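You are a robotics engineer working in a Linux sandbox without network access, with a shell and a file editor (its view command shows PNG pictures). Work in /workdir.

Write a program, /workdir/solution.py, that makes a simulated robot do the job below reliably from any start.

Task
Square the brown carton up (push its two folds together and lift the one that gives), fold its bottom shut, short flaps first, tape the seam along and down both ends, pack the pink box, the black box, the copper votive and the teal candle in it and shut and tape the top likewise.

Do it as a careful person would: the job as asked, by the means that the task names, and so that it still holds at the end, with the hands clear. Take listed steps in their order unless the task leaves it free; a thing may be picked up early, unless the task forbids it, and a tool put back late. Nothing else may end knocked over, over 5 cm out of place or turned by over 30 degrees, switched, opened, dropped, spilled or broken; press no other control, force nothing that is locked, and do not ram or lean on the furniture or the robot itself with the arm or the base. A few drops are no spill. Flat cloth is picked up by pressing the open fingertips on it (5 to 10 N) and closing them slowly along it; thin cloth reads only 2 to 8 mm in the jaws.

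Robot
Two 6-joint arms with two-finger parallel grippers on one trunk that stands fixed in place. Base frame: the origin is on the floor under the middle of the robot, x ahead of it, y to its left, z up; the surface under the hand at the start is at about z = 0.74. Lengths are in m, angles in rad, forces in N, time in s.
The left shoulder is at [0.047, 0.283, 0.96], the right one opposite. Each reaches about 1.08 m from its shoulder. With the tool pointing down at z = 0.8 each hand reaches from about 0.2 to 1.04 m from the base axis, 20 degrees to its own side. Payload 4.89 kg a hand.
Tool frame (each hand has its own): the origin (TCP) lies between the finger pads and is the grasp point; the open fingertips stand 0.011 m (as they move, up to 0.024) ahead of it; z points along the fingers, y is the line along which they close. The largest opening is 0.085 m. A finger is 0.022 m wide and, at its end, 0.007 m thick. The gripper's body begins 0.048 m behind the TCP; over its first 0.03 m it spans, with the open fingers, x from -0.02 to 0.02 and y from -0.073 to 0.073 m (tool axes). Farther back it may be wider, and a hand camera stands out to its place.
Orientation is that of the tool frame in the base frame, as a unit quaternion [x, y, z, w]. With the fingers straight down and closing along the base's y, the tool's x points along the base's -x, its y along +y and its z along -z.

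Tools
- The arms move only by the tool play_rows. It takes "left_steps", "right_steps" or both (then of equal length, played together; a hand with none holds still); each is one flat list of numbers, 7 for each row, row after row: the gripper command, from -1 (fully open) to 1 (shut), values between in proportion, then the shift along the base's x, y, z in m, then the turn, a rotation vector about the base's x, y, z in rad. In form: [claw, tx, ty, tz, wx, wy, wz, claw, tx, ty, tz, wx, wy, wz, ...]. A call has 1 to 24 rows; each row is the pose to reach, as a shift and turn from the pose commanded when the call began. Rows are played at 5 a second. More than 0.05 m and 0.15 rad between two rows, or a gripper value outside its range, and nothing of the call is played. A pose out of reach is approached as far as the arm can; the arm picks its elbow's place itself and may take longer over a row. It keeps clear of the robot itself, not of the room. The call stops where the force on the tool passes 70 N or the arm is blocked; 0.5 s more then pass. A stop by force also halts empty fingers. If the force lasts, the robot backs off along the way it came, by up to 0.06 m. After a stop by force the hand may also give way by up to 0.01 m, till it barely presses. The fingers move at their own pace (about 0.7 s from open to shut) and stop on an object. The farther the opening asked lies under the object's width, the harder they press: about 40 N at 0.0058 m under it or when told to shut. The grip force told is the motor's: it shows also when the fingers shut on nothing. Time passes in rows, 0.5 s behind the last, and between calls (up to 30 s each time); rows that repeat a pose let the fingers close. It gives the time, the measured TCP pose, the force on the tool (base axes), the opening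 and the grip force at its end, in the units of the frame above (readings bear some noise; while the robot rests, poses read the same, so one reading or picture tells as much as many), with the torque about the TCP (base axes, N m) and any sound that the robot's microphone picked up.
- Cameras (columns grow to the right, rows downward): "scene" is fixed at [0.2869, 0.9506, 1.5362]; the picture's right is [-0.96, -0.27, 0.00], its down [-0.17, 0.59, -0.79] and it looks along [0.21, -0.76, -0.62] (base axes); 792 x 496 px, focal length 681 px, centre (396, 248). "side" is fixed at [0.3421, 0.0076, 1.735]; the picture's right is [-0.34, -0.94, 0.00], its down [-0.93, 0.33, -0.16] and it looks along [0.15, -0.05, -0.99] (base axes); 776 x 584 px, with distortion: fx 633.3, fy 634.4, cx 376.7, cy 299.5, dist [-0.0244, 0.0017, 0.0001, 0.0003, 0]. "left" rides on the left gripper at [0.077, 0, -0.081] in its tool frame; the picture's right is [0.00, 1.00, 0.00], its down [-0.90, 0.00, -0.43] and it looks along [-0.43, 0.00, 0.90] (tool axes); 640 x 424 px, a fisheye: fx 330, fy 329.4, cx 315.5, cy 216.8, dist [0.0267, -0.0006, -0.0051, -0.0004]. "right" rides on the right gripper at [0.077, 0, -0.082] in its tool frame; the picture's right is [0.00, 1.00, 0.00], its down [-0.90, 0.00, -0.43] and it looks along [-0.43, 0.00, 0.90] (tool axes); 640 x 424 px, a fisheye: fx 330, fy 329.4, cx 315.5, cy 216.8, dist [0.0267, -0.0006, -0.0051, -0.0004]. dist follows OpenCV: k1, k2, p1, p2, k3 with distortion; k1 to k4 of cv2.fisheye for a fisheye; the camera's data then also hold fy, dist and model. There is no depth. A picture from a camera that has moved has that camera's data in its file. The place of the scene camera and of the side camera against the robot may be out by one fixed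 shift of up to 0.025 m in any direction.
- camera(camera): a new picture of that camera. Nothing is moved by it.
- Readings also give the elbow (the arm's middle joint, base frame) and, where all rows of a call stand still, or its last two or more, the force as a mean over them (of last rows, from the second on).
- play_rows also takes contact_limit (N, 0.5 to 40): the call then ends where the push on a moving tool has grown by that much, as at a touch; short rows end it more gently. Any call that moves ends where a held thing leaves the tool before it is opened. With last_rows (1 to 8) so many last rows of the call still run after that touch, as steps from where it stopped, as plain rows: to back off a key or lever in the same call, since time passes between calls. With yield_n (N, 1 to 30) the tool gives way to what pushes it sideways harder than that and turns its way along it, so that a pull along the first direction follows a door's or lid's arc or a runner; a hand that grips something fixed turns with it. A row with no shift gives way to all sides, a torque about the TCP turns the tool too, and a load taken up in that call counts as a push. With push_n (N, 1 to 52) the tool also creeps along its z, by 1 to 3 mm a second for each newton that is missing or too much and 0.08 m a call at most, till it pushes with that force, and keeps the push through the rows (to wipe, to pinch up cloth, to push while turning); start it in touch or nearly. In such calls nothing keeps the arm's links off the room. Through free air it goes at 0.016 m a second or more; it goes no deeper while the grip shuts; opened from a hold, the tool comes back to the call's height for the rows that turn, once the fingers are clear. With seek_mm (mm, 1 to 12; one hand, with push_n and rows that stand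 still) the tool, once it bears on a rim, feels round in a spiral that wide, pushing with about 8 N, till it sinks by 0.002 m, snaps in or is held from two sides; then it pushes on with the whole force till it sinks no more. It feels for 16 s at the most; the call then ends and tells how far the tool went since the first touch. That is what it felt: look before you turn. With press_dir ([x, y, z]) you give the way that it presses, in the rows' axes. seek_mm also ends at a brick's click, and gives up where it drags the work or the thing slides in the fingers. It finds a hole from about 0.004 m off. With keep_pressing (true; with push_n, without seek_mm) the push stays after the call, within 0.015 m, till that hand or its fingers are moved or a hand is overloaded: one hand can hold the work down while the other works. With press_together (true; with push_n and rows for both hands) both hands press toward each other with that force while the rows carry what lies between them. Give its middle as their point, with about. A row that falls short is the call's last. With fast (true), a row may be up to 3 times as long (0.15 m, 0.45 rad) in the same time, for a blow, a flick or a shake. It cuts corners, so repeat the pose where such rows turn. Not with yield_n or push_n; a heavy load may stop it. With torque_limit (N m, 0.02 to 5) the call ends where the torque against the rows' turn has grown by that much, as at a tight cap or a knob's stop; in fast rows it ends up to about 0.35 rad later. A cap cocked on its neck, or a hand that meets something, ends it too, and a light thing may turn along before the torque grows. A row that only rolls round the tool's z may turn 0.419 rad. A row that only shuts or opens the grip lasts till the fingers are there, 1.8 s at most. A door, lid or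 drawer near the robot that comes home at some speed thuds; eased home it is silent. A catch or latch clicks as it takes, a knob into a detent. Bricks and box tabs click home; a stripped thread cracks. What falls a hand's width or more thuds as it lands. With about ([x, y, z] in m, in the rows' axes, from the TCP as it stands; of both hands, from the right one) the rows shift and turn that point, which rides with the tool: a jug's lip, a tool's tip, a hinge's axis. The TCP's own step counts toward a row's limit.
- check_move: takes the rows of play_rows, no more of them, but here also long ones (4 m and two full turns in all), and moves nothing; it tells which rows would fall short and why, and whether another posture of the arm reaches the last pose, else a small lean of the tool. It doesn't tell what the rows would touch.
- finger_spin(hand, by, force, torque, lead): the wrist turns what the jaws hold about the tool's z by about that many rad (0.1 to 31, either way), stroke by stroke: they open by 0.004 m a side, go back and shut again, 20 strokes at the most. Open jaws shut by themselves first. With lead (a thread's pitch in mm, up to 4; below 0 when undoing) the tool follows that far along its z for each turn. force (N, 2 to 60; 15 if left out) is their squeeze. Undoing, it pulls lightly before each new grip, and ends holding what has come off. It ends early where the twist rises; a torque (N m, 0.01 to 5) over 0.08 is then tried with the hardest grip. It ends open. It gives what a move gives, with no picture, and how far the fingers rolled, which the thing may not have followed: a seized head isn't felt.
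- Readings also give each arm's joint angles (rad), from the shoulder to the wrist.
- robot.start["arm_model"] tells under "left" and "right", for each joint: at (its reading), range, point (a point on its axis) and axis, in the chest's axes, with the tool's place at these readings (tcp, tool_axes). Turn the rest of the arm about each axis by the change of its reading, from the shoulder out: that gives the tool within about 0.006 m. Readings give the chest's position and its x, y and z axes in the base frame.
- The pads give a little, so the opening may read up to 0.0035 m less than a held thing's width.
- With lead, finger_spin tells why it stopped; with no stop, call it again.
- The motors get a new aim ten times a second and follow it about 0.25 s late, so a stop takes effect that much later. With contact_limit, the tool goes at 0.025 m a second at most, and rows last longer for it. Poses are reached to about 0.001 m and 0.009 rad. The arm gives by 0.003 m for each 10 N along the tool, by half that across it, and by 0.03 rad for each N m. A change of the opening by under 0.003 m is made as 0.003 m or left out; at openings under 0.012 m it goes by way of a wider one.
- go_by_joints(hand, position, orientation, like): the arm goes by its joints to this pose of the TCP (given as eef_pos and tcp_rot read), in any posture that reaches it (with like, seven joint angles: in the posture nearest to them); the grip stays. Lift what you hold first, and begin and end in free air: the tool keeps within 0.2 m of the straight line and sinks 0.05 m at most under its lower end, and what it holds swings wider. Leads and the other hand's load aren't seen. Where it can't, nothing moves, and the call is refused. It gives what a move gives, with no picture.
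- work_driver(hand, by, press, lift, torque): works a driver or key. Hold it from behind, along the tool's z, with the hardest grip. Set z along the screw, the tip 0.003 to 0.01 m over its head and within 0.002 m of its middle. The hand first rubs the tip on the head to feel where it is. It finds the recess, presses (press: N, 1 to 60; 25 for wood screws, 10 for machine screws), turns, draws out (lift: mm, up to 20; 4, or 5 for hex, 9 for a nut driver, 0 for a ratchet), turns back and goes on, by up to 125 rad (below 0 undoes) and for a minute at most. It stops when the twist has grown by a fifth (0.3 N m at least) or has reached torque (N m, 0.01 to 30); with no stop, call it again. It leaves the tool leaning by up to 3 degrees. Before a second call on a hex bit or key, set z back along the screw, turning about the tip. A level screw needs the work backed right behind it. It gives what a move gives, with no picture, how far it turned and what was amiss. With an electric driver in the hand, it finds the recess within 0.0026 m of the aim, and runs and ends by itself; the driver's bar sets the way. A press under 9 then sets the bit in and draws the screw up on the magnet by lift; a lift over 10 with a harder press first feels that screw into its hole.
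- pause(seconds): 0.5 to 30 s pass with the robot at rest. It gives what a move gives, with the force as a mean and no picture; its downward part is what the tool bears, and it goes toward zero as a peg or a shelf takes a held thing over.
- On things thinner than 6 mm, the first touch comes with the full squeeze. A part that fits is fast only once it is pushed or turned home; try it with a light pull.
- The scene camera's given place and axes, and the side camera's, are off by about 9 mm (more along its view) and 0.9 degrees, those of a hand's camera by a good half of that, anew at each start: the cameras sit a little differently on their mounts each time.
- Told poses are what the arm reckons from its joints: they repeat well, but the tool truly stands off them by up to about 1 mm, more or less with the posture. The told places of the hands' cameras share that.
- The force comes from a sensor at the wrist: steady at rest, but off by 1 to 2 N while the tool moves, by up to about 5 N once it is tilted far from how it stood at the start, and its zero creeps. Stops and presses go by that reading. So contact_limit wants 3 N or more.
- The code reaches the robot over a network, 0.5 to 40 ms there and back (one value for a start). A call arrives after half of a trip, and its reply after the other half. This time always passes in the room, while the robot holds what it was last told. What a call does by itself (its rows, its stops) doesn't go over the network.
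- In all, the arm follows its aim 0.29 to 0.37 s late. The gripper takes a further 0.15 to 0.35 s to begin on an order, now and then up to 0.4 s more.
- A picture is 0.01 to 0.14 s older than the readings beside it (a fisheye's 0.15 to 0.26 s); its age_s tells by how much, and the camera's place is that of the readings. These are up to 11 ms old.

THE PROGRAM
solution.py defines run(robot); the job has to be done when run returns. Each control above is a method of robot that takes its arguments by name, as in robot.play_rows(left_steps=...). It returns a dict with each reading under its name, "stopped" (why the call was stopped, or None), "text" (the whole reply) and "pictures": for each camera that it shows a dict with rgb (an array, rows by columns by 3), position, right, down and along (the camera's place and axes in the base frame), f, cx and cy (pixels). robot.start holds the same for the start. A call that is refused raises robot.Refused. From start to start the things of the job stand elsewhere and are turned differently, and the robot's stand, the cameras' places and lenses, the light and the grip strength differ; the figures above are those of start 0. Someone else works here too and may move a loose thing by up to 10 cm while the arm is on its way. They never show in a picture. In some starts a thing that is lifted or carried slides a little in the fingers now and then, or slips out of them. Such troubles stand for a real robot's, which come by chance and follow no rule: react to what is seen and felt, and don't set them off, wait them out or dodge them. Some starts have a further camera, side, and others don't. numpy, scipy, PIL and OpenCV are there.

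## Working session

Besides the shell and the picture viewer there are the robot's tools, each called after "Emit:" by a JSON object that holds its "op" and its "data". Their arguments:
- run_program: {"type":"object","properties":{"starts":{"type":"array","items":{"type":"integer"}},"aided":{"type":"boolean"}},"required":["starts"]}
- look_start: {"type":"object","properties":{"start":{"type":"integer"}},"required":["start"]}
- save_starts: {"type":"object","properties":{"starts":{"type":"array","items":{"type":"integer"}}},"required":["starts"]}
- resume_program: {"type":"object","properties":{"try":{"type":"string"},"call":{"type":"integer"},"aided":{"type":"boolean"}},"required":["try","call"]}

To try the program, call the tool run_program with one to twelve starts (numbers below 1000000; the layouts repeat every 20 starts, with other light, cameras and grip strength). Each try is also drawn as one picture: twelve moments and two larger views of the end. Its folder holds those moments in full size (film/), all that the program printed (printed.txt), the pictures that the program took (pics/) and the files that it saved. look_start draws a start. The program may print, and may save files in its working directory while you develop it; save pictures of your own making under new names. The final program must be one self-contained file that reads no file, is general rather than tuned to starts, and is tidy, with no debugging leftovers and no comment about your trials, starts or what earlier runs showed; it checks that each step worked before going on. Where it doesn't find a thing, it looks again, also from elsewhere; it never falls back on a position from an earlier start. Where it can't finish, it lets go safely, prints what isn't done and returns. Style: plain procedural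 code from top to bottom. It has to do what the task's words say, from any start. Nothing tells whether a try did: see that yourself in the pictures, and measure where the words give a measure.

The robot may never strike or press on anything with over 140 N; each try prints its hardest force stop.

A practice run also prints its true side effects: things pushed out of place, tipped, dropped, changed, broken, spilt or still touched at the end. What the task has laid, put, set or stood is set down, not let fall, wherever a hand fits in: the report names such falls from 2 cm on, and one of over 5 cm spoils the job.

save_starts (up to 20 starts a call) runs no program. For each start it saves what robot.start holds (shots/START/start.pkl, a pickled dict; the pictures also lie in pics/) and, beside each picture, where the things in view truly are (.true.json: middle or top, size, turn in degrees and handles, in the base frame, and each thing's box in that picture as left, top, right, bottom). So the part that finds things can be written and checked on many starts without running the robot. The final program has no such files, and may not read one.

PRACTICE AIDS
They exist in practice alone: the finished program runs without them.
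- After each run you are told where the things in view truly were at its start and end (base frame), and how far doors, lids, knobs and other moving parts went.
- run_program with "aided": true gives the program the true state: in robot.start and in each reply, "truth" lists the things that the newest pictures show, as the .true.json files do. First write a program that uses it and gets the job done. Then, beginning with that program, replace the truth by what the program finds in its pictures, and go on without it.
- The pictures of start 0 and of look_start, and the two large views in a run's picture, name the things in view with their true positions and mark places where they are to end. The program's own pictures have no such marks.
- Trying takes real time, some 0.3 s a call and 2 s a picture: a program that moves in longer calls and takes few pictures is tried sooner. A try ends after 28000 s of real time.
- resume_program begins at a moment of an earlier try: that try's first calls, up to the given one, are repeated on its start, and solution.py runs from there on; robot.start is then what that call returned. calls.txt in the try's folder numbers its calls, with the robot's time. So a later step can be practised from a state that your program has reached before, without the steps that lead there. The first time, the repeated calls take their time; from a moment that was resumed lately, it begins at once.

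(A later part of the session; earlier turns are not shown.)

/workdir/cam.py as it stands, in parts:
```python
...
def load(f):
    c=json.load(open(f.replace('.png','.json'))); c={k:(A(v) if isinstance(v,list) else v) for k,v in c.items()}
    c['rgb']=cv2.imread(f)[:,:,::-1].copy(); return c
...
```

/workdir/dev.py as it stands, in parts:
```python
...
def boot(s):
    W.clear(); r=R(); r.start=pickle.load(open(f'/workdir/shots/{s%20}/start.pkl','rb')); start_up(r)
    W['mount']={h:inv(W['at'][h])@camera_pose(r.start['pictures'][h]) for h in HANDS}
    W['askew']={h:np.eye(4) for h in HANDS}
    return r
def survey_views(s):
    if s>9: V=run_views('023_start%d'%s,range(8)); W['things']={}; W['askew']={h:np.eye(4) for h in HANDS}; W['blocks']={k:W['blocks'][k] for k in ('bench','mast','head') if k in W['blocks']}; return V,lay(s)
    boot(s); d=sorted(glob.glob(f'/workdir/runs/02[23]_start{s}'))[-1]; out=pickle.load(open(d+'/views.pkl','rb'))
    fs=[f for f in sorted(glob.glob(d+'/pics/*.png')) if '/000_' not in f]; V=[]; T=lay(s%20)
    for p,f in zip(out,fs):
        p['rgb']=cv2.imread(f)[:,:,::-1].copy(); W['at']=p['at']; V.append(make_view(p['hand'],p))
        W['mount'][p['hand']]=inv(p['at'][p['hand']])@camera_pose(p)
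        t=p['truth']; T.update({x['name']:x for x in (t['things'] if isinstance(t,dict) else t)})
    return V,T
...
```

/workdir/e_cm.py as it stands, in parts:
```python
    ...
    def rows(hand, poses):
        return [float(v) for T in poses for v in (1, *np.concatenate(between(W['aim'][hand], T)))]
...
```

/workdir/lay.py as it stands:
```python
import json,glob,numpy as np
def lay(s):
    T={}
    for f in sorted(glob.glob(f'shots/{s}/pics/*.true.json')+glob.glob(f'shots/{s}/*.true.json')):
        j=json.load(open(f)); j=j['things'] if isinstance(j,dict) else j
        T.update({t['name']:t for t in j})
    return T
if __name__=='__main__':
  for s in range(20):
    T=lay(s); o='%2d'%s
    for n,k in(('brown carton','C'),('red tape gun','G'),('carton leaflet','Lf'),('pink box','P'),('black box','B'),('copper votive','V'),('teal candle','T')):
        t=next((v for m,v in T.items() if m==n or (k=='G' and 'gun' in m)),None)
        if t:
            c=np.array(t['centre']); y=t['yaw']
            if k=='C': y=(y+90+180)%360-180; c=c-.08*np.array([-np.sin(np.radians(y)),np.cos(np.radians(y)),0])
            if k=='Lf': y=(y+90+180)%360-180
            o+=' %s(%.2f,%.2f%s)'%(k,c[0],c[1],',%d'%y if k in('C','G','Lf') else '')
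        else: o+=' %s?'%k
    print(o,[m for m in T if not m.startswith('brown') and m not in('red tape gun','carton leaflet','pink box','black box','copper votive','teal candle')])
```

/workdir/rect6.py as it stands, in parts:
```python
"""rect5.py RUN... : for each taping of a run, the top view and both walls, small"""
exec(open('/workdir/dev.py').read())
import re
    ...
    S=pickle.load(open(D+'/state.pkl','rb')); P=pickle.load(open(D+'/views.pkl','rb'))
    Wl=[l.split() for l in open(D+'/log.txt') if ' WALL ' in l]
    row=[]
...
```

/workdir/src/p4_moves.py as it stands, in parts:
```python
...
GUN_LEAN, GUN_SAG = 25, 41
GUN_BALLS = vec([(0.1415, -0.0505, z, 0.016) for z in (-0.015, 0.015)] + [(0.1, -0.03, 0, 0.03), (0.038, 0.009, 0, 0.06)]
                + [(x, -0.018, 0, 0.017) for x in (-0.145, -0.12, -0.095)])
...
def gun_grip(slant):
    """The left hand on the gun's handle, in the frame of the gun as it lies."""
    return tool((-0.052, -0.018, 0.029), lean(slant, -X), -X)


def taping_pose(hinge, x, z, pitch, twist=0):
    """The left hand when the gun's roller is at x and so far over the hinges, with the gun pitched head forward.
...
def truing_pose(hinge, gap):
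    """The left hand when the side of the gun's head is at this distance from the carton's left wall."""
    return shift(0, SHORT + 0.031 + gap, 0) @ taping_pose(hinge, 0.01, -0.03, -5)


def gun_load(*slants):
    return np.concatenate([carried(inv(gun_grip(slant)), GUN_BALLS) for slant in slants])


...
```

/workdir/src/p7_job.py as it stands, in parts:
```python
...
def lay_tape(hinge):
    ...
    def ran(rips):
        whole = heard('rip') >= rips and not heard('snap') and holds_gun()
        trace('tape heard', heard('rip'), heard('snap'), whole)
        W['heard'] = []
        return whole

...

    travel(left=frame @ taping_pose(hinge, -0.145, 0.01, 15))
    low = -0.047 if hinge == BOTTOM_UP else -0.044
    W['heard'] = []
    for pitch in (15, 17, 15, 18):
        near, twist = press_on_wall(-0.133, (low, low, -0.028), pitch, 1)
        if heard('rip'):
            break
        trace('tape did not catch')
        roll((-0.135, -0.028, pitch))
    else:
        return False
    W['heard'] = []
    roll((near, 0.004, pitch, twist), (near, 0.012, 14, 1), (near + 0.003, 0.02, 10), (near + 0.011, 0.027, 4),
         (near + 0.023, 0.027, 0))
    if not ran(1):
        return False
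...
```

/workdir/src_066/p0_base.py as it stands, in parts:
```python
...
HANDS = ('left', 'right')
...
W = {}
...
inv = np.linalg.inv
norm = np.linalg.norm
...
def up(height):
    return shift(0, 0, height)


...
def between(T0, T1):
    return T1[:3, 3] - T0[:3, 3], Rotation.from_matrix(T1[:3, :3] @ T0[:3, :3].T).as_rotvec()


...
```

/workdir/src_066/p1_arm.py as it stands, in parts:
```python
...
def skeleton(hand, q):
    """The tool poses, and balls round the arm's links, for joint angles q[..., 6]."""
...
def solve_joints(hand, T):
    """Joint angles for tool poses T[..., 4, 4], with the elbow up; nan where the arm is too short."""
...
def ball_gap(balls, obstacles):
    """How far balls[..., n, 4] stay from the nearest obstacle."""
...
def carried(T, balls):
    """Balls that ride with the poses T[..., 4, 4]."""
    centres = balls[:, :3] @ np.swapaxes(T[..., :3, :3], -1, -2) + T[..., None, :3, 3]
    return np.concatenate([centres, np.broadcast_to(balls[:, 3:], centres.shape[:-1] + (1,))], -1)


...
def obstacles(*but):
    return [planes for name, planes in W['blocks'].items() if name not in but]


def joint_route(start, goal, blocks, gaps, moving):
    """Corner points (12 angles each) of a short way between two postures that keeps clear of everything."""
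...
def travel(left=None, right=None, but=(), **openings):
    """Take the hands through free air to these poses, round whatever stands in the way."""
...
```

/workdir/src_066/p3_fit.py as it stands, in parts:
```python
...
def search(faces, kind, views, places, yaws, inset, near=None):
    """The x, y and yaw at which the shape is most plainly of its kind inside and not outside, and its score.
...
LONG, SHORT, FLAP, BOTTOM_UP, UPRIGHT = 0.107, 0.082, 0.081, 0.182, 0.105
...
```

```bash
cd /workdir && cat > t_w.py <<'E'
exec(open('/workdir/dev.py').read())
import re
def trace(*a): pass
for D in sorted(sum([glob.glob('runs/'+a) for a in sys.argv[1:]],[])):
  d=D.split('/')[-1]; L=open(D+'/log.txt').read().split('\n'); P=pickle.load(open(D+'/views.pkl','rb')); step=0; out=[]
  for i,l in enumerate(L):
    if '=====' in l: step=int(l.split()[2])
    m=re.search(r' pic (\d+) left',l)
    if not(m and step in (4,9) and 'gun off' in L[i-1]): continue
    p=P[int(m[1])]; hinge=BOTTOM_UP if step==4 else UPRIGHT
    if norm(p['at']['left'][:3,3]-(p['things']['carton']@up(.06)@truing_pose(hinge,.025))[:3,3])>.01 or ' pic ' in L[i-2]: continue
    boot(int(d.split('start')[1])); W.update(things=p['things'],blocks=p['blocks'],at=p['at'],aim=dict(p['at']),reply=p['reply']); W['load']={'left':gun_load(GUN_LEAN)}
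    F=W['things']['carton']; goal=F@taping_pose(hinge,-.145,.01,15)
    start=np.concatenate([solve_joints(h,W['aim'][h]) for h in HANDS]); g=np.r_[solve_joints('left',goal),start[6:]]
    c=joint_route(start,g,obstacles(),{'left':.022,'right':.06},np.repeat([True,False],6))
    fine=np.concatenate([np.linspace(a,b,20) for a,b in zip(c,c[1:])]); T=skeleton('left',fine[:,:6])[0]
    G=T@inv(gun_grip(GUN_LEAN)); tilt=np.degrees(np.arcsin(G[:,2,2]))
    gap=ball_gap(carried(G,GUN_BALLS),[W['blocks']['carton']])
    j=next((k for k in range(i,min(i+60,len(L))) if 'tape heard' in L[k] or 'not catch' in L[k]),i)
    out.append('%s tilt %.0f..%.0f gap %.0f dq %s'%('ok  ' if 'True' in L[j] else 'FAIL',tilt.min(),tilt.max(),gap.min()*1000,np.round(np.degrees(g-start)[:6]).astype(int) if len(out)<1 else ''))
    g_=re.search(r'o2\dg(\d+)',L[j-1]+L[j-2]+L[j-3])
  print(d[4:],g_ and g_[1],' | '.join(out))
E
python3 t_w.py '06[12]_*' '067_start3[01][01]' 067_start409 067_start416 2>&1 | cut -c1-260
```

```text
start200 28 ok   tilt -5..3 gap 20 dq [41  4 18 81 30 48] | ok   tilt -7..3 gap 20 dq 
start203 31 ok   tilt -0..2 gap 8 dq [47 16  0 47 45 23] | ok   tilt -6..2 gap 11 dq 
start205 30 FAIL tilt -2..2 gap 21 dq [44  5 19 88 31 54] | ok   tilt -9..4 gap 20 dq  | ok   tilt -7..0 gap 19 dq 
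start207 38 ok   tilt -2..12 gap 10 dq [52 11 16 95 37 59] | ok   tilt -15..5 gap 17 dq 
start208 25 ok   tilt -14..9 gap 18 dq [61 21 10 96 47 60] | FAIL tilt -5..6 gap 20 dq  | ok   tilt -15..7 gap 20 dq 
start209 38 ok   tilt -9..1 gap 20 dq [55 24 -5 51 53 27] | ok   tilt -0..4 gap 20 dq 
start211 31 ok   tilt -0..4 gap 20 dq [42  0 23 95 25 60] | ok   tilt -1..1 gap 20 dq 
start213 39 ok   tilt -0..9 gap 20 dq [51 10 17 95 36 60] | ok   tilt -7..3 gap 20 dq 
start216 23 ok   tilt -6..5 gap 21 dq [63 29 -1 75 56 43] | ok   tilt -18..3 gap 18 dq 
start218 32 ok   tilt -7..8 gap 19 dq [46  8 16 87 34 53] | ok   tilt -5..3 gap 20 dq  | ok   tilt -2..2 gap 20 dq 
start301 22 ok   tilt -1..4 gap 1 dq [53 20 -1 56 49 31] | ok   tilt -1..2 gap 19 dq 
start302 42 ok   tilt -2..2 gap 10 dq [54 14 13 91 41 56] | ok   tilt -13..2 gap 20 dq 
start304 38 ok   tilt -10..3 gap 12 dq [63 29 -1 73 56 42] | ok   tilt -8..2 gap 20 dq  | ok   tilt -9..2 gap 20 dq  | ok   tilt -8..0 gap 18 dq 
start306 27 ok   tilt -2..17 gap 21 dq [57 18 10 88 45 54] | ok   tilt -2..3 gap 20 dq 
start310 22 FAIL tilt -1..13 gap 15 dq [ 70  28   8 105  54  66] | FAIL tilt -3..14 gap 12 dq  | ok   tilt -1..5 gap 11 dq  | FAIL tilt -16..3 gap 20 dq  | ok   tilt -13..8 gap 17 dq 
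start311 22 
start312 22 ok   tilt -4..5 gap 18 dq [45  7 17 86 33 52] | ok   tilt -3..2 gap 20 dq 
start314 44 ok   tilt -7..1 gap 19 dq [36 -2 25 88 22 53]
start315 34 ok   tilt -0..9 gap 20 dq [57 17 12 93 43 58] | ok   tilt -1..3 gap 19 dq 
start317 27 ok   tilt -2..4 gap 20 dq [57 21  5 80 49 48] | ok   tilt -20..4 gap 18 dq 
start319 26 ok   tilt -4..14 gap 13 dq [ 67  26   9 101  52  63] | ok   tilt -5..5 gap 20 dq 
start301 21 ok   tilt -2..2 gap 21 dq [41  0 23 92 25 57] | ok   tilt -8..4 gap 20 dq  | ok   tilt -1..1 gap 19 dq  | ok   tilt -1..2 gap 19 dq  | ok   tilt -1..1 gap 20 dq  | ok   tilt -2..1 gap 20 dq 
start310 21 FAIL tilt -1..5 gap 11 dq [ 63  19  13 104  46  67] | ok   tilt -1..5 gap 11 dq  | ok   tilt -5..6 gap 17 dq  | FAIL tilt -15..15 gap 12 dq 
start311 25 ok   tilt -2..2 gap 19 dq [42  0 23 95 25 60]
start409 26 ok   tilt -4..3 gap 19 dq [55 24 -5 50 53 27] | FAIL tilt -1..4 gap 20 dq  | ok   tilt -1..4 gap 21 dq  | ok   tilt -5..0 gap 19 dq  | ok   tilt -15..0 gap 19 dq 
start416 20 ok   tilt -9..5 gap 17 dq [64 31 -4 70 59 39] | ok   tilt -15..1 gap 18 dq  | ok   tilt -14..1 gap 18 dq  | ok   tilt -19..3 gap 18 dq  | ok   tilt -9..11 gap 20 dq  | ok   tilt -14..3 gap 21 dq  | ok   tilt -14..3 gap 21 dq 
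```

```bash
cd /workdir && cat > e_q.py <<'E'


_play = play


def lay_tape(hinge):
    global play
    frame = W['things']['carton']

    def split(rows, **o):
        P = rows['left']
        trace('rows', len(P))
        for i in range(0, len(P), 2):
            _play({'left': P[i:i + 2]}, **o)
            trace('   j', np.degrees(W['reply']['left_joint angles']).round(), np.degrees(norm(between(W['at']['left'], W['aim']['left'])[1])), W['reply']['left_ft_torque'])
    play = split
    travel(left=frame @ taping_pose(hinge, -0.145, 0.01, 15))
    play = _play
    raise SystemExit
E
EXP=e_q.py SPY=4 ./mk 4 067_start310 4
```

```text
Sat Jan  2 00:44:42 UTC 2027
resume 067_start310 call ['100', '263.4', 's', 'play_rows']
```

Emit:
{"op": "resume_program", "data": {"try": "067_start310", "call": 100, "aided": true}}

```text
start 310: the program ran to its end; ended at 299 s after 38 calls; force stops 0; side effects: carton back bottom is still touched; carton front bottom is still touched; tape gun is still touched; picture: runs/070_start310/film.png
truly, at the start (base frame, m): brown carton middle [0.456, 0.314, 0.742], turned -94.0 degrees; pink box middle [0.517, -0.006, 0.763], turned 13.0 degrees; brown carton inside top [0.412, 0.317, 0.823], turned -94.0 degrees; black box middle [0.648, -0.021, 0.757], turned 14.0 degrees; copper votive middle [0.474, -0.113, 0.771], turned 135.0 degrees; teal candle middle [0.39, -0.036, 0.773], turned 108.0 degrees; red tape gun middle [0.437, 0.551, 0.769], turned 13.0 degrees; video lamp switch middle [0.7, -0.352, 1.033], slid to 0.008 (shut 0.0, open 0.008); brown carton right top flap middle [0.53, 0.123, 0.745], turned to -0.0 degrees (shut 90.0, open 0.0); brown carton back top flap middle [0.536, 0.148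, 0.751], turned to 0.0 degrees (shut 90.0, open 0.0); brown carton right wall middle [0.443, 0.129, 0.745], turned to 2.0 degrees (shut 90.0, open 0.0); brown carton left top flap middle [0.545, 0.332, 0.748], turned to 0.0 degrees (shut 90.0, open 0.0); brown carton back wall middle [0.445, 0.154, 0.751], turned to 178.0 degrees (shut 90.0, open 0.0); brown carton left wall middle [0.458, 0.339, 0.748], turned to 2.0 degrees (shut 90.0, open 0.0); brown carton front top flap middle [0.547, 0.307, 0.742], turned to 0.0 degrees (shut 90.0, open 0.0); carton leaflet middle [0.758, 0.256, 0.873], turned -83.0 degrees
truly, at the end (base frame, m): brown carton middle [0.389, 0.081, 0.871], turned -168.0 degrees; pink box middle [0.764, -0.033, 0.763], turned -60.0 degrees; brown carton inside top [0.407, 0.001, 0.916], turned -168.0 degrees; black box middle [0.648, -0.021, 0.757], turned 14.0 degrees; copper votive middle [0.689, -0.124, 0.771], turned 90.0 degrees; teal candle middle [0.586, -0.124, 0.773], turned -102.0 degrees; brown carton left bottom flap middle [0.468, 0.016, 0.918], turned to 90.0 degrees (shut 90.0, open 0.0); brown carton front bottom flap middle [0.398, 0.041, 0.922], turned to 90.3 degrees (shut 90.0, open 0.0); brown carton back bottom flap middle [0.409, -0.041, 0.922], turned to 90.3 degrees (shut 90.0, open 0.0); red tape gun middle [0.182, -0.057, 1.048], turned -23.0 degrees; brown carton back wall middle [0.418, -0.081, 0.871], turned to 92.4 degrees (shut 90.0, open 0.0); brown carton right bottom flap middle [0.339, -0.016, 0.918], turned to 90.0 degrees (shut 90.0, open 0.0); brown carton right wall middle [0.299, -0.023, 0.871], turned to 87.6 degrees (shut 90.0, open 0.0); brown carton front top flap middle [0.39, 0.08, 0.78], turned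 to 1.5 degrees (shut 90.0, open 0.0); brown carton right top flap middle [0.299, -0.023, 0.784], turned to -0.0 degrees (shut 90.0, open 0.0); carton leaflet middle [0.758, 0.256, 0.873], turned -83.0 degrees
truly, parts that move: video lamp switch slides from 0 (shut) to 8 (open) mm: 8 at the start, 8 to 8 on the way, 8 at the end; brown carton right top flap turns from 90 (shut) to 0 (open) degrees: -0 at the start, -0 to -0 on the way, -0 at the end; brown carton back top flap turns from 90 (shut) to 0 (open) degrees: 0 at the start, 0 to 0 on the way, 0 at the end; brown carton right wall turns from 90 (shut) to 0 (open) degrees: 2 at the start, 2 to 87.6 on the way, 87.6 at the end; brown carton left top flap turns from 90 (shut) to 0 (open) degrees: 0 at the start, 0 to 0 on the way, -0 at the end; brown carton back wall turns from 90 (shut) to 0 (open) degrees: 178 at the start, 92.4 to 178 on the way, 92.4 at the end; brown carton left wall turns from 90 (shut) to 0 (open) degrees: 2 at the start, 2 to 2 on the way, 2 at the end; brown carton front top flap turns from 90 (shut) to 0 (open) degrees: 0 at the start, 0 to 1.6 on the way, 1.5 at the end
FAILED 4 tape its bottom SystemExit() t=299
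```

```bash
cd /workdir && ./lg '070*' 4 4 | sed 's/>>.*//' | cut -c1-130 | sed -n '13,42p'
```

```text
 285.0 l[360,175,1087] F3,2,-1 o22g22  G [ 7. 0. -7.] -11.7 0.6 
 287.6 l[374,106,1087] F1,2,-1 o22g22  G [ 5. -0. 2.] -0.3 -0.4  
 288.9 l[369,130,1147] F2,0,-2 o22g22  G [ 5. -1. 2.] -0.3 -0.9  G [ 5. -1. 2.] -0.3 -0.9 
288.9 pic 11 left
 288.9 rows 14
 292.1 l[329,97,1170] F2,1,-2 o22g22  G [ 6. -1. 1.] -0.3 -0.5 
 292.1 j [ -4. -40. 0. 134. 108. 30. 99.] 0.516 [0.19,0.22,-0.2]
 293.2 l[284,70,1206] F2,0,-1 o22g22  G [ 8. -1. -5.] -10.2 -0.2  
 293.2 j [ 5. -46. 0. 135. 125. 36. 109.] 0.297 [0.3,0.39,-0.29]
 294.2 l[246,29,1223] F2,2,-1 o22g21  G [ 7. -1. -5.] -10.4 -0.1 
 294.2 j [ 19. -41. 0. 135. 143. 43. 119.] 0.591 [0.32,0.41,-0.29]
 295.5 l[194,-8,1252] F2,2,0 o22g21  G [ 7. -0. -6.] -10.3 -0.1 
 295.5 j [ 32. -37. 0. 134. 160. 50. 129.] 0.585 [0.43,0.37,-0.25]
 296.6 l[196,-37,1186] F2,1,-1 o22g22  G [ 7. -0. -5.] -10.5 0.5 
 296.6 j [ 41. -27. 0. 140. 177. 60. 142.] 0.343 [0.42,0.38,-0.27]
 297.6 l[183,-52,1110] F1,1,0 o22g22  G [ 8. -1. -5.] -9.9 -0.1 
 297.6 j [ 49. -15. 0. 145. 194. 71. 155.] 0.425 [0.47,0.35,-0.18]
 298.7  G [ 8. -0. -5.] -9.8 -0.1 
 298.7 j [ 49. -15. 0. 145. 194. 71. 155.] 0.336 [0.44,0.36,-0.24]
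 298.7 Traceback (most recent call last):
 File "solution.py",line 2138,in run
 step()
 File "solution.py",line 2034,in <lambda>
 ('tape its bottom',lambda: tape_seam(BOTTOM_UP)),
 File "solution.py",line 1969,in tape_seam
 whole = gun_slide() < 0.022 and lay_tape(hinge)
 File "solution.py",line 2167,in lay_tape
 raise SystemExit
SystemExit
 G [ 8. -0. -5.] -9.8 -0.1  G [ 8. -0. -5.] -9.8 -0.1 
```

```bash
cd /workdir && wc -l src/*.py && cat src/p7_job.py
```

```text
   196 src/p0_base.py
   203 src/p1_arm.py
   110 src/p2_see.py
   253 src/p3_fit.py
   172 src/p4_moves.py
   227 src/p5_find.py
   288 src/p6_plan.py
   578 src/p7_job.py
    40 src/p9_run.py
    79 src/x_dev.py
  2146 total
# ---------------------------------------------------------------- feeling the way

NOTHING = np.zeros((0, 4))


def both(frame, path):
    """The left and the right hand's poses along a path of pairs in this frame."""
    return [[frame @ pair[i] for pair in path] for i in (0, 1)]


def nudged(hand, way):
    return shift(way) @ W['aim'][hand]


def bear(hand, way, wanted, tare, most=0.008, stiffness=2500):
    """Move a hand along way till it presses with about the wanted force. Returns how far that was."""
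    gone = 0
    for _ in range(9):
        lack = wanted - (tare - force(hand)) @ way
        step = np.clip(np.clip(lack / stiffness, -0.003, 5 / stiffness), -most - gone, most - gone)
        if -2.5 < lack < 0.8 or abs(step) < 0.0003:
            break
        must(move(**{hand: nudged(hand, step * way)}, hold=2), 'pressing')
        gone += step
    return gone


def withdraw(*hands, height=0.1):
    """Draw hands back along their fingers and up."""
    back = {hand: W['aim'][hand] @ up(-0.04) for hand in hands}
    must(move(**{hand: [T, up(height - 0.04) @ T] for hand, T in back.items()}, step=0.03), 'withdrawing')


def bring(hand, goal, name):
    """Take what a hand holds up to the goal's height and then there. Returns whether the hand still holds it."""
    try:
        rise = goal[2, 3] - W['aim'][hand][2, 3]
        if rise > 0.02 and name in GOODS:
            must(move(**{hand: nudged(hand, rise * Z)}, step=0.025), 'lifting the ' + name)
        if gripping(hand):
            travel(**{'left': AWAY, hand: goal}, but=[name])
    except Stuck:
        if gripping(hand):
            raise
    return gripping(hand)


# ---------------------------------------------------------------- the goods

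def short_of(hand, T):
    return norm(W['at'][hand][:3, 3] - T[:3, 3])


def pick_up(name, odd=False):
    """Lift a good with the right hand. Returns False if the hand has no room for that."""
    _, length, width, _ = GOODS[name]
    blocked = []
    for _ in range(8):
        frame, hold, free = choose_grasp(name, odd, blocked=blocked)
        trace('grasp', name, frame, hold[:3, 3], free)
        if free < 0.002 or len(blocked) > 2:
            return False
        before = W['things'][name]
        travel(left=AWAY, right=up(0.09) @ frame @ hold, right_gap=width + 0.014)
        if not still_there(name):
            continue
        now = W['things'][name]
        frame = shift(now[:3, 3] - before[:3, 3]) @ turn(Z, wrap(heading(now) - heading(before), 180), before[:3, 3]) @ frame
        hand = frame @ hold
        move(right=up(0.055) @ hand, hold=1)
        if move(right=hand, contact_limit=7) and short_of('right', hand) > 0.004:
            blocked.append(hand)
        else:
            grip(right=width - 0.003)
            if grip_force('right') < (4.5 if length else 10):
                grip(right=width - 0.006)
            if gripping('right'):
                lower = good_shape(name)[0] * (1, 1, 0.2)
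                W['load']['right'] = carried(inv(hold), np.c_[lower, np.full(len(lower), 0.012)])
                W['held'] = name, frame, hold
                if not move(right=up(0.12) @ hand, step=0.02, hold=1) and gripping('right'):
                    return True
                del W['load']['right']
        grip(right=width + 0.014)
        must(move(right=up(0.12) @ hand), 'leaving the ' + name)
    raise Stuck('the %s could not be picked up' % name)


def put_down(target=None, height=0.1):
    """Take the held good to that height over the target (or over where it stood) and set it down.

    Returns 'down', 'lost', or 'blocked' if it is still held."""
    name, home, hold = W['held']
    hand = (home if target is None else target) @ hold
    if bring('right', up(height) @ hand, name):
        move(right=up(-0.008) @ hand, contact_limit=5)
        trace('set down', W['at']['right'][2, 3] - hand[2, 3])
        if gripping('right') and short_of('right', hand) > 0.02:
            must(move(right=up(height) @ hand, step=0.02), 'lifting the ' + name)
            return 'blocked'
    there = gripping('right') or short_of('right', hand) < 0.02
    del W['load']['right']
    grip(right=GOODS[name][2] + 0.008)
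    back = W['aim']['right'] @ up(-0.04)
    must(move(right=[back, up(max(0, hand[2, 3] + height - back[2, 3])) @ back], step=0.025, hold=2), 'leaving the ' + name)
    return 'down' if there else 'lost'


def nearest_good(name):
    others = [other for other in GOODS if other != name and other in W['blocks']]
    if not others:
        raise Stuck('no room to grip the ' + name)
    return min(others, key=lambda other: norm(W['things'][other][:3, 3] - W['things'][name][:3, 3]))


def set_aside(name, spot=None):
    """Move a good out of the way, to this spot or to any. Returns False if there is no room for that."""
    for _ in range(4):
        spot = choose_parking(name) if spot is None else spot
        trace('parking', name, spot)
        if spot is None or not pick_up(name, True):
            return False
        result = put_down(spot)
        if result == 'down':
            place_thing(name, spot)
            return True
        if result == 'blocked':
            put_down()
        look_over_goods()
        spot = None
    raise Stuck('the %s could not be put aside' % name)


def clear_station(upending):
    for _ in range(3):
        if all(set_aside(name, spot) for name, spot in plan_clearing(upending)[0]):
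            return


def look_over_goods():
    for name in GOODS:
        if name in W['blocks']:
            find_again(name)


# ---------------------------------------------------------------- squaring the carton up

def make_room():
    """Choose where to work, and move the goods that are in the way there. Returns where to square the carton up."""
    for _ in range(4):
        place, moves = plan_work()
        trace('station', W['station'], W['spread'], 'place', place, [name for name, _ in moves])
        stuck = next((name for name, spot in moves if not set_aside(name, spot)), None)
        if stuck is None:
            return place
        if not set_aside(nearest_good(stuck)):
            break
    raise Stuck('the goods could not be moved out of the way')


def slide_flat(place):
    """Press on the flat carton with both hands and slide it there."""
    travel(*[W['things']['flat'] @ T for T in slide_pair(0.07)], left_gap=0, right_gap=0)
    if not still_there('flat'):
        return False
    flat = W['things']['flat']
    must(move(*both(flat, [slide_pair(0.03)]), hold=2), 'coming down on the carton')
    tares = {hand: force(hand) for hand in HANDS}
    must(move(*both(flat, [slide_pair(0.009)]), step=0.008, hold=2), 'pressing on the carton')
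    for hand in HANDS:
        bear(hand, -Z, 7, tares[hand], 0.005)
    pressing = [inv(flat) @ W['aim'][hand] for hand in HANDS]
    must(move(*[[blend(flat, place, share) @ T for share in np.linspace(0.2, 1, 5)] for T in pressing], step=0.008, hold=1),
         'sliding the carton')
    place_thing('flat', place)
    must(move(*both(place, [slide_pair(0.07)]), step=0.02), 'leaving the carton')
    return True


def bend_walls(flat):
    """Raise the flat carton's upper fold, and press its walls over as far as they go, so that they spring back to square.

    Returns False if the folds were missed."""
    def arc(angles, squeezes):
        return both(flat, [squaring_pair(*at) for at in zip(angles, squeezes)])

    across = flat[:3, 1]
    must(move(*arc([2], [-0.005]), step=0.02, hold=2), 'going to the folds')
    tare = force('left')
    must(move(*arc([2], [0.0088]), step=0.003, hold=1), 'pushing the folds together')
    must(move(*arc([5, 8, 11, 14], [0.0088] * 4), step=0.015, hold=2), 'lifting the fold')
    if (force('left') - tare) @ across < 10:
        return False
    angles = np.arange(18, 101, 4.1)
    stop = move(*arc(angles, np.interp(angles, (14, 30, 45), (0.0088, 0.0007, 0))), step=0.015, hold=1)
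    if stop and W['at']['right'][2, 3] < TABLE + 0.15:
        return False
    away = nudged('left', 0.04 * across)
    must(move(left=[away, shift(0.08 * across + 0.15 * Z) @ away]), 'leaving the fold')
    pressing = [flat @ T for T in pressing_path()]
    must(move(right=pressing, step=0.012, hold=19), 'bending the walls over')
    must(move(right=[pressing[2], up(0.005) @ pressing[1], up(0.025) @ pressing[0]], step=0.02), 'letting the walls spring back')
    return True


def square_up():
    """Make room, bring the flat carton to its place, and open it to a sleeve that lies on a long wall."""
    place = make_room()
    for _ in range(7):
        flat = W['things']['flat']
        if norm(flat[:3, 3] - place[:3, 3]) > 0.008 or abs(heading(flat) - heading(place)) > 2.5:
            if not slide_flat(place):
                place = make_room()
                continue
        travel(*[W['things']['flat'] @ up(0.06) @ T for T in squaring_pair(2, -0.005)], left_gap=0.05, right_gap=0.05)
        if not still_there('flat'):
            place = make_room()
            continue
        flat = W['things']['flat']
        if norm(flat[:3, 3] - place[:3, 3]) > 0.008 or abs(heading(flat) - heading(place)) > 2.5:
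            continue
        bent = bend_walls(flat)
        if bent:
            place_carton('lying', flat @ SQUARED)
        must(move(**{hand: nudged(hand, 0.01 * SIDE[hand] * flat[:3, 1] + 0.07 * Z) for hand in HANDS}), 'leaving the folds')
        if bent and see_carton('lying'):
            return
        find_again('flat')
    raise Stuck('the carton did not square up')


# ---------------------------------------------------------------- turning the carton

def carry_carton(path):
    """Both hands take the carton along a path of pairs, and back if they are stopped. Returns whether they got there."""
    W['load'] = dict.fromkeys(HANDS, NOTHING)
    stop = move(*zip(*path[1:-1]), step=0.022) or move(*path[-1], step=0.012, hold=2)
    if stop and 'held thing left' not in stop:
        reached = np.argmin([norm(pair[0] - W['aim']['left']) for pair in path])
        if reached < len(path) - 1:
            move(*zip(*path[reached::-1]), step=0.015)
    W['load'] = {}
    return not stop


def stand_on_end():
    """Take the sleeve by its short bottom flaps and stand it at the station, bottom up."""
    for _ in range(5):
        clear_station(True)
        lying = W['things']['carton']
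        slant = best_upending(lying, W['station'], obstacles('carton'))[2]
        frames = upend_frames(lying, up(0.001) @ W['station'])
        travel(*[frames[0] @ T for T in pinch_pair(slant, 0.065, W['shear'])], left_gap=0.046, right_gap=0.046)
        pinch = [frames[0] @ T for T in pinch_pair(slant, 0, W['shear'])]
        if not move(*pinch, contact_limit=8) or max(map(short_of, HANDS, pinch)) < 0.01:
            grip(left=0, right=0)
            grips = [inv(frames[0]) @ W['aim'][hand] for hand in HANDS]
            if min(map(opening, HANDS)) > 0.0008 and carry_carton([[frame @ T for T in grips] for frame in frames]):
                place_carton('sleeve', W['station'])
        grip(left=0.03, right=0.03)
        must(move(*[W['aim'][hand] @ up(-0.07) for hand in HANDS], step=0.025), 'leaving the flaps')
        state = see_carton('sleeve', 'lying')
        if state == 'sleeve':
            return clear_station(False)
        if state is None:
            break
    raise Stuck('the carton could not be stood on end')


def turn_over():
    """Squeeze the carton between both hands and turn it upright, in two quarter turns."""
    states = ('bottom shut', 'on end', 'open')
    k = 0
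    for _ in range(6):
        start = W['things']['carton']
        hover, near, tight = (tumble_path(k, start, up(0.001) @ W['station'], W['spread'], gap)[0]
                              for gap in (0.03, 0.012, -0.002))
        travel(*[up(0.06) @ T for T in hover[0]], left_gap=0.06, right_gap=0.06)
        must(move(*near[0], step=0.02, hold=2), 'going to the walls')
        must(move(*tight[0], step=0.005, hold=2), 'squeezing the walls')
        if carry_carton(tight):
            place_carton(states[k + 1], W['station'])
        across = unit(W['aim']['left'][:3, 3] - W['aim']['right'][:3, 3])
        must(move(*[[nudged(hand, SIDE[hand] * out * across + height * Z)
                     for out, height in ((0.01, 0), (0.03, 0), (0.05, 0.08))] for hand in HANDS],
                  step=0.02), 'leaving the walls')
        state = see_carton(states[k + 1], states[k])
        if state is None:
            break
        k = states.index(state)
        if k == 2:
            return
    raise Stuck('the carton could not be turned over')


# ---------------------------------------------------------------- shutting and taping

def fold_flaps(hinge):
    """Fold the short flaps, then the long ones; the right hand ends holding all of them down."""
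    frame = W['things']['carton']
    splay = max(0, -W['bends'].min())
    short, left, right = short_flaps_path(hinge, splay), left_flap_path(hinge, splay), right_flap_path(hinge, splay)
    straddle = [frame @ T for T in straddle_path(hinge)]
    travel(*[frame @ T for T in short[0]], left_gap=0, right_gap=0)
    must(move(*both(frame, short[1:2]), step=0.025), 'going to the short flaps')
    must(move(*both(frame, short[2:]), step=0.01, hold=2), 'folding the short flaps')
    must(move(right=[frame @ short[i][1] for i in (-3, -5)], step=0.02), 'leaving the near flap')
    W['grip']['right'] = WIDE
    must(move(right=[up(0.02) @ W['aim']['right'], up(0.02) @ straddle[0], straddle[0]], step=0.02, hold=2),
         'opening over the near flap')
    must(move(right=straddle[1:], step=0.01, hold=2), 'holding the short flaps')
    must(move(left=nudged('left', 0.04 * frame[:3, 0] + 0.07 * Z)), 'leaving the far flap')
    travel(left=frame @ left[0])
    must(move(left=frame @ left[1], step=0.025, hold=2), 'going to the left flap')
    tare = force('left')
    must(move(left=[frame @ T for T in left[2:] + [up(-0.006) @ left[-1]]], step=0.01, hold=2), 'folding the left flap')
    must(move(right=nudged('right', 0.11 * Z), step=0.03, hold=2), 'leaving the short flaps')
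    bear('left', -Z, 20, tare)
    travel(right=frame @ right[0], right_gap=0.06)
    must(move(right=frame @ right[1], step=0.025, hold=2), 'going to the right flap')
    W['tare'] = force('right')
    must(move(right=[frame @ T for T in right[2:] + [up(-0.006) @ right[-1]]], step=0.01, hold=2), 'folding the right flap')
    must(move(left=nudged('left', 0.05 * frame[:3, 1] + 0.08 * Z), step=0.03, hold=2), 'leaving the left flap')
    state = 'bottom shut' if hinge == BOTTOM_UP else 'top shut'
    place_carton(state, frame)
    if not see_carton(state, hands=['left']):
        raise Stuck('the flaps are not shut')


def holds_gun():
    return gripping('left') and 0.015 < opening('left') < 0.035


def drag_gun():
    """Press on the gun where it lies too near something to be gripped, and draw it away."""
    hand, way = choose_drag()
    trace('drag', hand, way)
    travel(left=up(0.06) @ hand, left_gap=0)
    must(move(left=up(0.015) @ hand, hold=2), 'going to the tape gun')
    tare = force('left')
    move(left=up(-0.008) @ hand, contact_limit=6)
    bear('left', -Z, 12, tare)
    move(left=nudged('left', way), step=0.008, hold=1)
    must(move(left=nudged('left', 0.06 * Z)), 'leaving the tape gun')
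    place_thing('gun', shift(way) @ W['things']['gun'])
    find_again('gun')


def fetch_gun():
    """Lift the gun. Its handle rises first in a loose grip, so that the head hangs lower than it is to be for taping."""
    for _ in range(8):
        slant = gun_slant(W['things']['gun'])
        trace('gun slant', slant, gun_room(W['things']['gun'][None], slant))
        if gun_room(W['things']['gun'][None], slant)[0] <= 0:
            drag_gun()
            continue
        travel(left=up(0.05) @ W['things']['gun'] @ gun_grip(slant) @ up(-0.06), left_gap=0.06)
        if not still_there('gun'):
            continue
        hand = W['things']['gun'] @ gun_grip(slant)
        move(left=hand @ up(-0.045), hold=1)
        if not move(left=hand, contact_limit=7):
            grip(left=0.0195)
            W['load']['left'] = gun_load(GUN_LEAN, GUN_SAG)
            if holds_gun():
                move(left=up(0.2 * sin(GUN_LEAN + 5 - slant)) @ hand, step=0.01, hold=2)
                grip(left=0)
            if holds_gun() and not move(left=up(0.17) @ hand, step=0.02, hold=1) and holds_gun():
                del W['blocks']['gun']
                return
            del W['load']['left']
        grip(left=0.06)
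        withdraw('left')
    raise Stuck('the tape gun could not be picked up')


def return_gun():
    """Lay the gun down where it was taken from; if it has slipped, find it and see to that."""
    home = W['things']['gun']
    for _ in range(3):
        hand = home @ gun_grip(gun_slant(home))
        W['load']['left'] = gun_load(GUN_LEAN, GUN_SAG)
        if holds_gun() and bring('left', up(0.17) @ hand, 'gun'):
            slide = gun_slide()
            trace('slide', slide)
            nearer = home @ shift(-max(slide - 0.016, 0), 0, 0)
            hand = nearer @ gun_grip(gun_slant(nearer))
            move(left=[up(0.17) @ hand, up(0.025) @ hand], step=0.015, hold=2)
        laid = holds_gun()
        if laid:
            move(left=up(-0.002) @ hand, contact_limit=8)
        del W['load']['left']
        grip(left=0.06)
        withdraw('left')
        if laid:
            return place_thing('gun', home)
        find_again('gun', W['lost'] @ inv(gun_grip(GUN_LEAN)))
        if same_place(W['things']['gun'], home, 3):
            return
        fetch_gun()
    raise Stuck('the tape gun could not be put back')


def true_gun(hinge):
    """Push the gun's head against the carton's left wall, which turns it in the fingers to a known lean."""
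    frame = W['things']['carton']
    travel(left=frame @ truing_pose(hinge, 0.07))
    must(move(left=frame @ truing_pose(hinge, 0), step=0.01, hold=2), 'truing the tape gun')
    must(move(left=frame @ up(0.06) @ truing_pose(hinge, 0.025), step=0.025), 'leaving the wall')
    W['load']['left'] = gun_load(GUN_LEAN)


def hold_beside_seam(hinge):
    """The right hand gives the seam free and holds the carton down beside it."""
    frame = W['things']['carton']
    W['grip']['right'] = 0.066
    lifted = nudged('right', 0.04 * Z)
    must(move(right=[lifted, shift(-0.11 * frame[:3, 1]) @ lifted]), 'leaving the seam')
    W['grip']['right'] = 0
    must(move(right=up(0.03) @ frame @ side_hold(hinge), hold=2), 'going to the side')
    note(W['reply'], ['right'])
    W['tare'] = force('right')
    must(move(right=up(-0.003) @ frame @ side_hold(hinge), step=0.008, hold=2), 'holding the carton')


def lay_tape(hinge):
    """Roll the tape up the near end, along the seam and down the far end, and cut it.

    Returns whether the tape was heard to run on each of the three, and to part only at the blade."""
    frame = W['things']['carton']
    ahead = frame[:3, 0]

    def roll(*points, step=0.006):
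        must(move(left=[frame @ taping_pose(hinge, *point) for point in points], step=step, hold=2), 'taping')

    def ran(rips):
        whole = heard('rip') >= rips and not heard('snap') and holds_gun()
        trace('tape heard', heard('rip'), heard('snap'), whole)
        W['heard'] = []
        return whole

    def press_on_wall(x, heights, pitch, way):
        roll((x, heights[0], pitch), step=0.012)
        tare = force('left')
        x += way * bear('left', way * ahead, 2.6, tare, 0.024, 800)
        twists = [2, 3.2, 4.5, 6, 8, 11]
        for z, wanted in zip(heights[1:], (6, 4.5)):
            roll((x, z, pitch, way * twists[0]))
            while twists[1:] and way * (tare - force('left')) @ ahead < wanted:
                del twists[0]
                roll((x, z, pitch, way * twists[0]))
            trace('wall', x, twists[0], way * (tare - force('left')) @ ahead, heard('rip'))
        return x, way * twists[0]

    travel(left=frame @ taping_pose(hinge, -0.145, 0.01, 15))
    low = -0.047 if hinge == BOTTOM_UP else -0.044
    W['heard'] = []
    for pitch in (15, 17, 15, 18):
        near, twist = press_on_wall(-0.133, (low, low, -0.028), pitch, 1)
        if heard('rip'):
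            break
        trace('tape did not catch')
        roll((-0.135, -0.028, pitch))
    else:
        return False
    W['heard'] = []
    roll((near, 0.004, pitch, twist), (near, 0.012, 14, 1), (near + 0.003, 0.02, 10), (near + 0.011, 0.027, 4),
         (near + 0.023, 0.027, 0))
    if not ran(1):
        return False
    tare = force('left')
    roll((near + 0.023, 0.019, 0))
    top = 0.019 - bear('left', -Z, 8, tare, 0.016)
    beyond = near + 0.238 + top
    for x, pitch, sink in ((-0.07, -3, 0), (-0.04, -5, 0), (0.02, -5, 0), (0.06, -20, 0.001), (0.075, -35, 0.0025),
                           (0.09, -50, 0.0025)):
        top -= sink
        roll((x, top, pitch), step=0.008)
        if x == -0.04 and W['grip']['right'] > 0:
            if not ran(1):
                return False
            hold_beside_seam(hinge)
        if (tare - force('left')) @ ahead > 5:
            return False
        top -= bear('left', -Z, 8, tare, 0.004, 2500 + 28 * pitch)
    roll((beyond, top, -50))
    if not ran(3):
        return False
    far, twist = press_on_wall(beyond, top - vec(0.01, 0.02, 0.04), -50, -1)
    whole = ran(1)
    roll((far, top - 0.064, -50, twist), step=0.002)
    trace('near, top, beyond, far', near, top, beyond, far)
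    whole = whole and heard('rip') > 0
    W['heard'] = []
    for depth, pitch in ((0.064, -42), (0.06, -38), (0.054, -34), (0.046, -29)):
        roll((far, top - depth, pitch, twist))
        if heard('snap'):
            break
    roll((far, top - depth, pitch))
    return whole and heard('snap') > 0


def clear_gun():
    """Take the gun's head off the carton, whichever face it is on."""
    frame = W['things']['carton']
    x = apply(inv(frame) @ W['aim']['left'] @ inv(gun_grip(GUN_LEAN)), ROLLER)[0]
    out = frame[:3, 0] * np.sign(x) * (abs(x) > 0.1)
    must(move(left=[nudged('left', 0.03 * out + 0.01 * Z), nudged('left', 0.045 * out + 0.085 * Z)], step=0.015),
         'leaving the tape')


def tape_seam(hinge):
    """The left hand tapes while the right one holds the flaps down; afterwards they must stay shut by themselves."""
    state = 'bottom shut' if hinge == BOTTOM_UP else 'top shut'
    for _ in range(4):
        fetch_gun()
        bear('right', -Z, 12 if W['grip']['right'] > 0 else 18, W['tare'])
        try:
            true_gun(hinge)
            whole = gun_slide() < 0.022 and lay_tape(hinge)
        except Stuck:
            if holds_gun():
                raise
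            whole = False
        clear_gun()
        if whole:
            withdraw('right')
        return_gun()
        if whole and see_carton(state, state.replace('shut', 'sprung')) == state:
            return
        if whole or not see_carton(state, hands=['left']):
            break
    raise Stuck('the tape does not hold')


# ---------------------------------------------------------------- packing

def splay_flaps():
    """Bend the top flaps outward, so that the hand has room to go in."""
    frame = W['things']['carton']
    for out in (X, Y):
        path = splay_path(out)
        travel(*[frame @ T for T in path[0]], left_gap=0, right_gap=0)
        must(move(*both(frame, path[1:2]), step=0.02), 'going between the flaps')
        must(move(*both(frame, path[2:]), step=0.01, hold=2), 'bending the flaps out')
        must(move(*both(frame, [up(height) @ path[4] for height in (0.03, 0.05)]), step=0.015), 'leaving the flaps')
    place_carton('splayed', frame)
    if not see_carton('splayed'):
        raise Stuck('the open carton is not to be found')


def pack(name):
    """Set a good down on the carton's floor, which is felt at the right depth."""
    for _ in range(6):
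        if not pick_up(name):
            if not set_aside(name) and not set_aside(nearest_good(name)):
                break
            continue
        result = put_down(W['things']['carton'] @ packed_pose(name), 0.21)
        if result == 'blocked' and see_carton('splayed', hands=['left']):
            result = put_down(W['things']['carton'] @ packed_pose(name), 0.21)
        if result == 'down':
            del W['blocks'][name]
            return
        if result == 'blocked':
            break
        find_again(name, W['lost'])
    raise Stuck('the %s could not be packed' % name)


def pack_goods():
    W['work'] = W['work at the station']
    for name in GOODS:
        pack(name)
    if not see_carton('splayed'):
        raise Stuck('the packed carton is not to be found')
```

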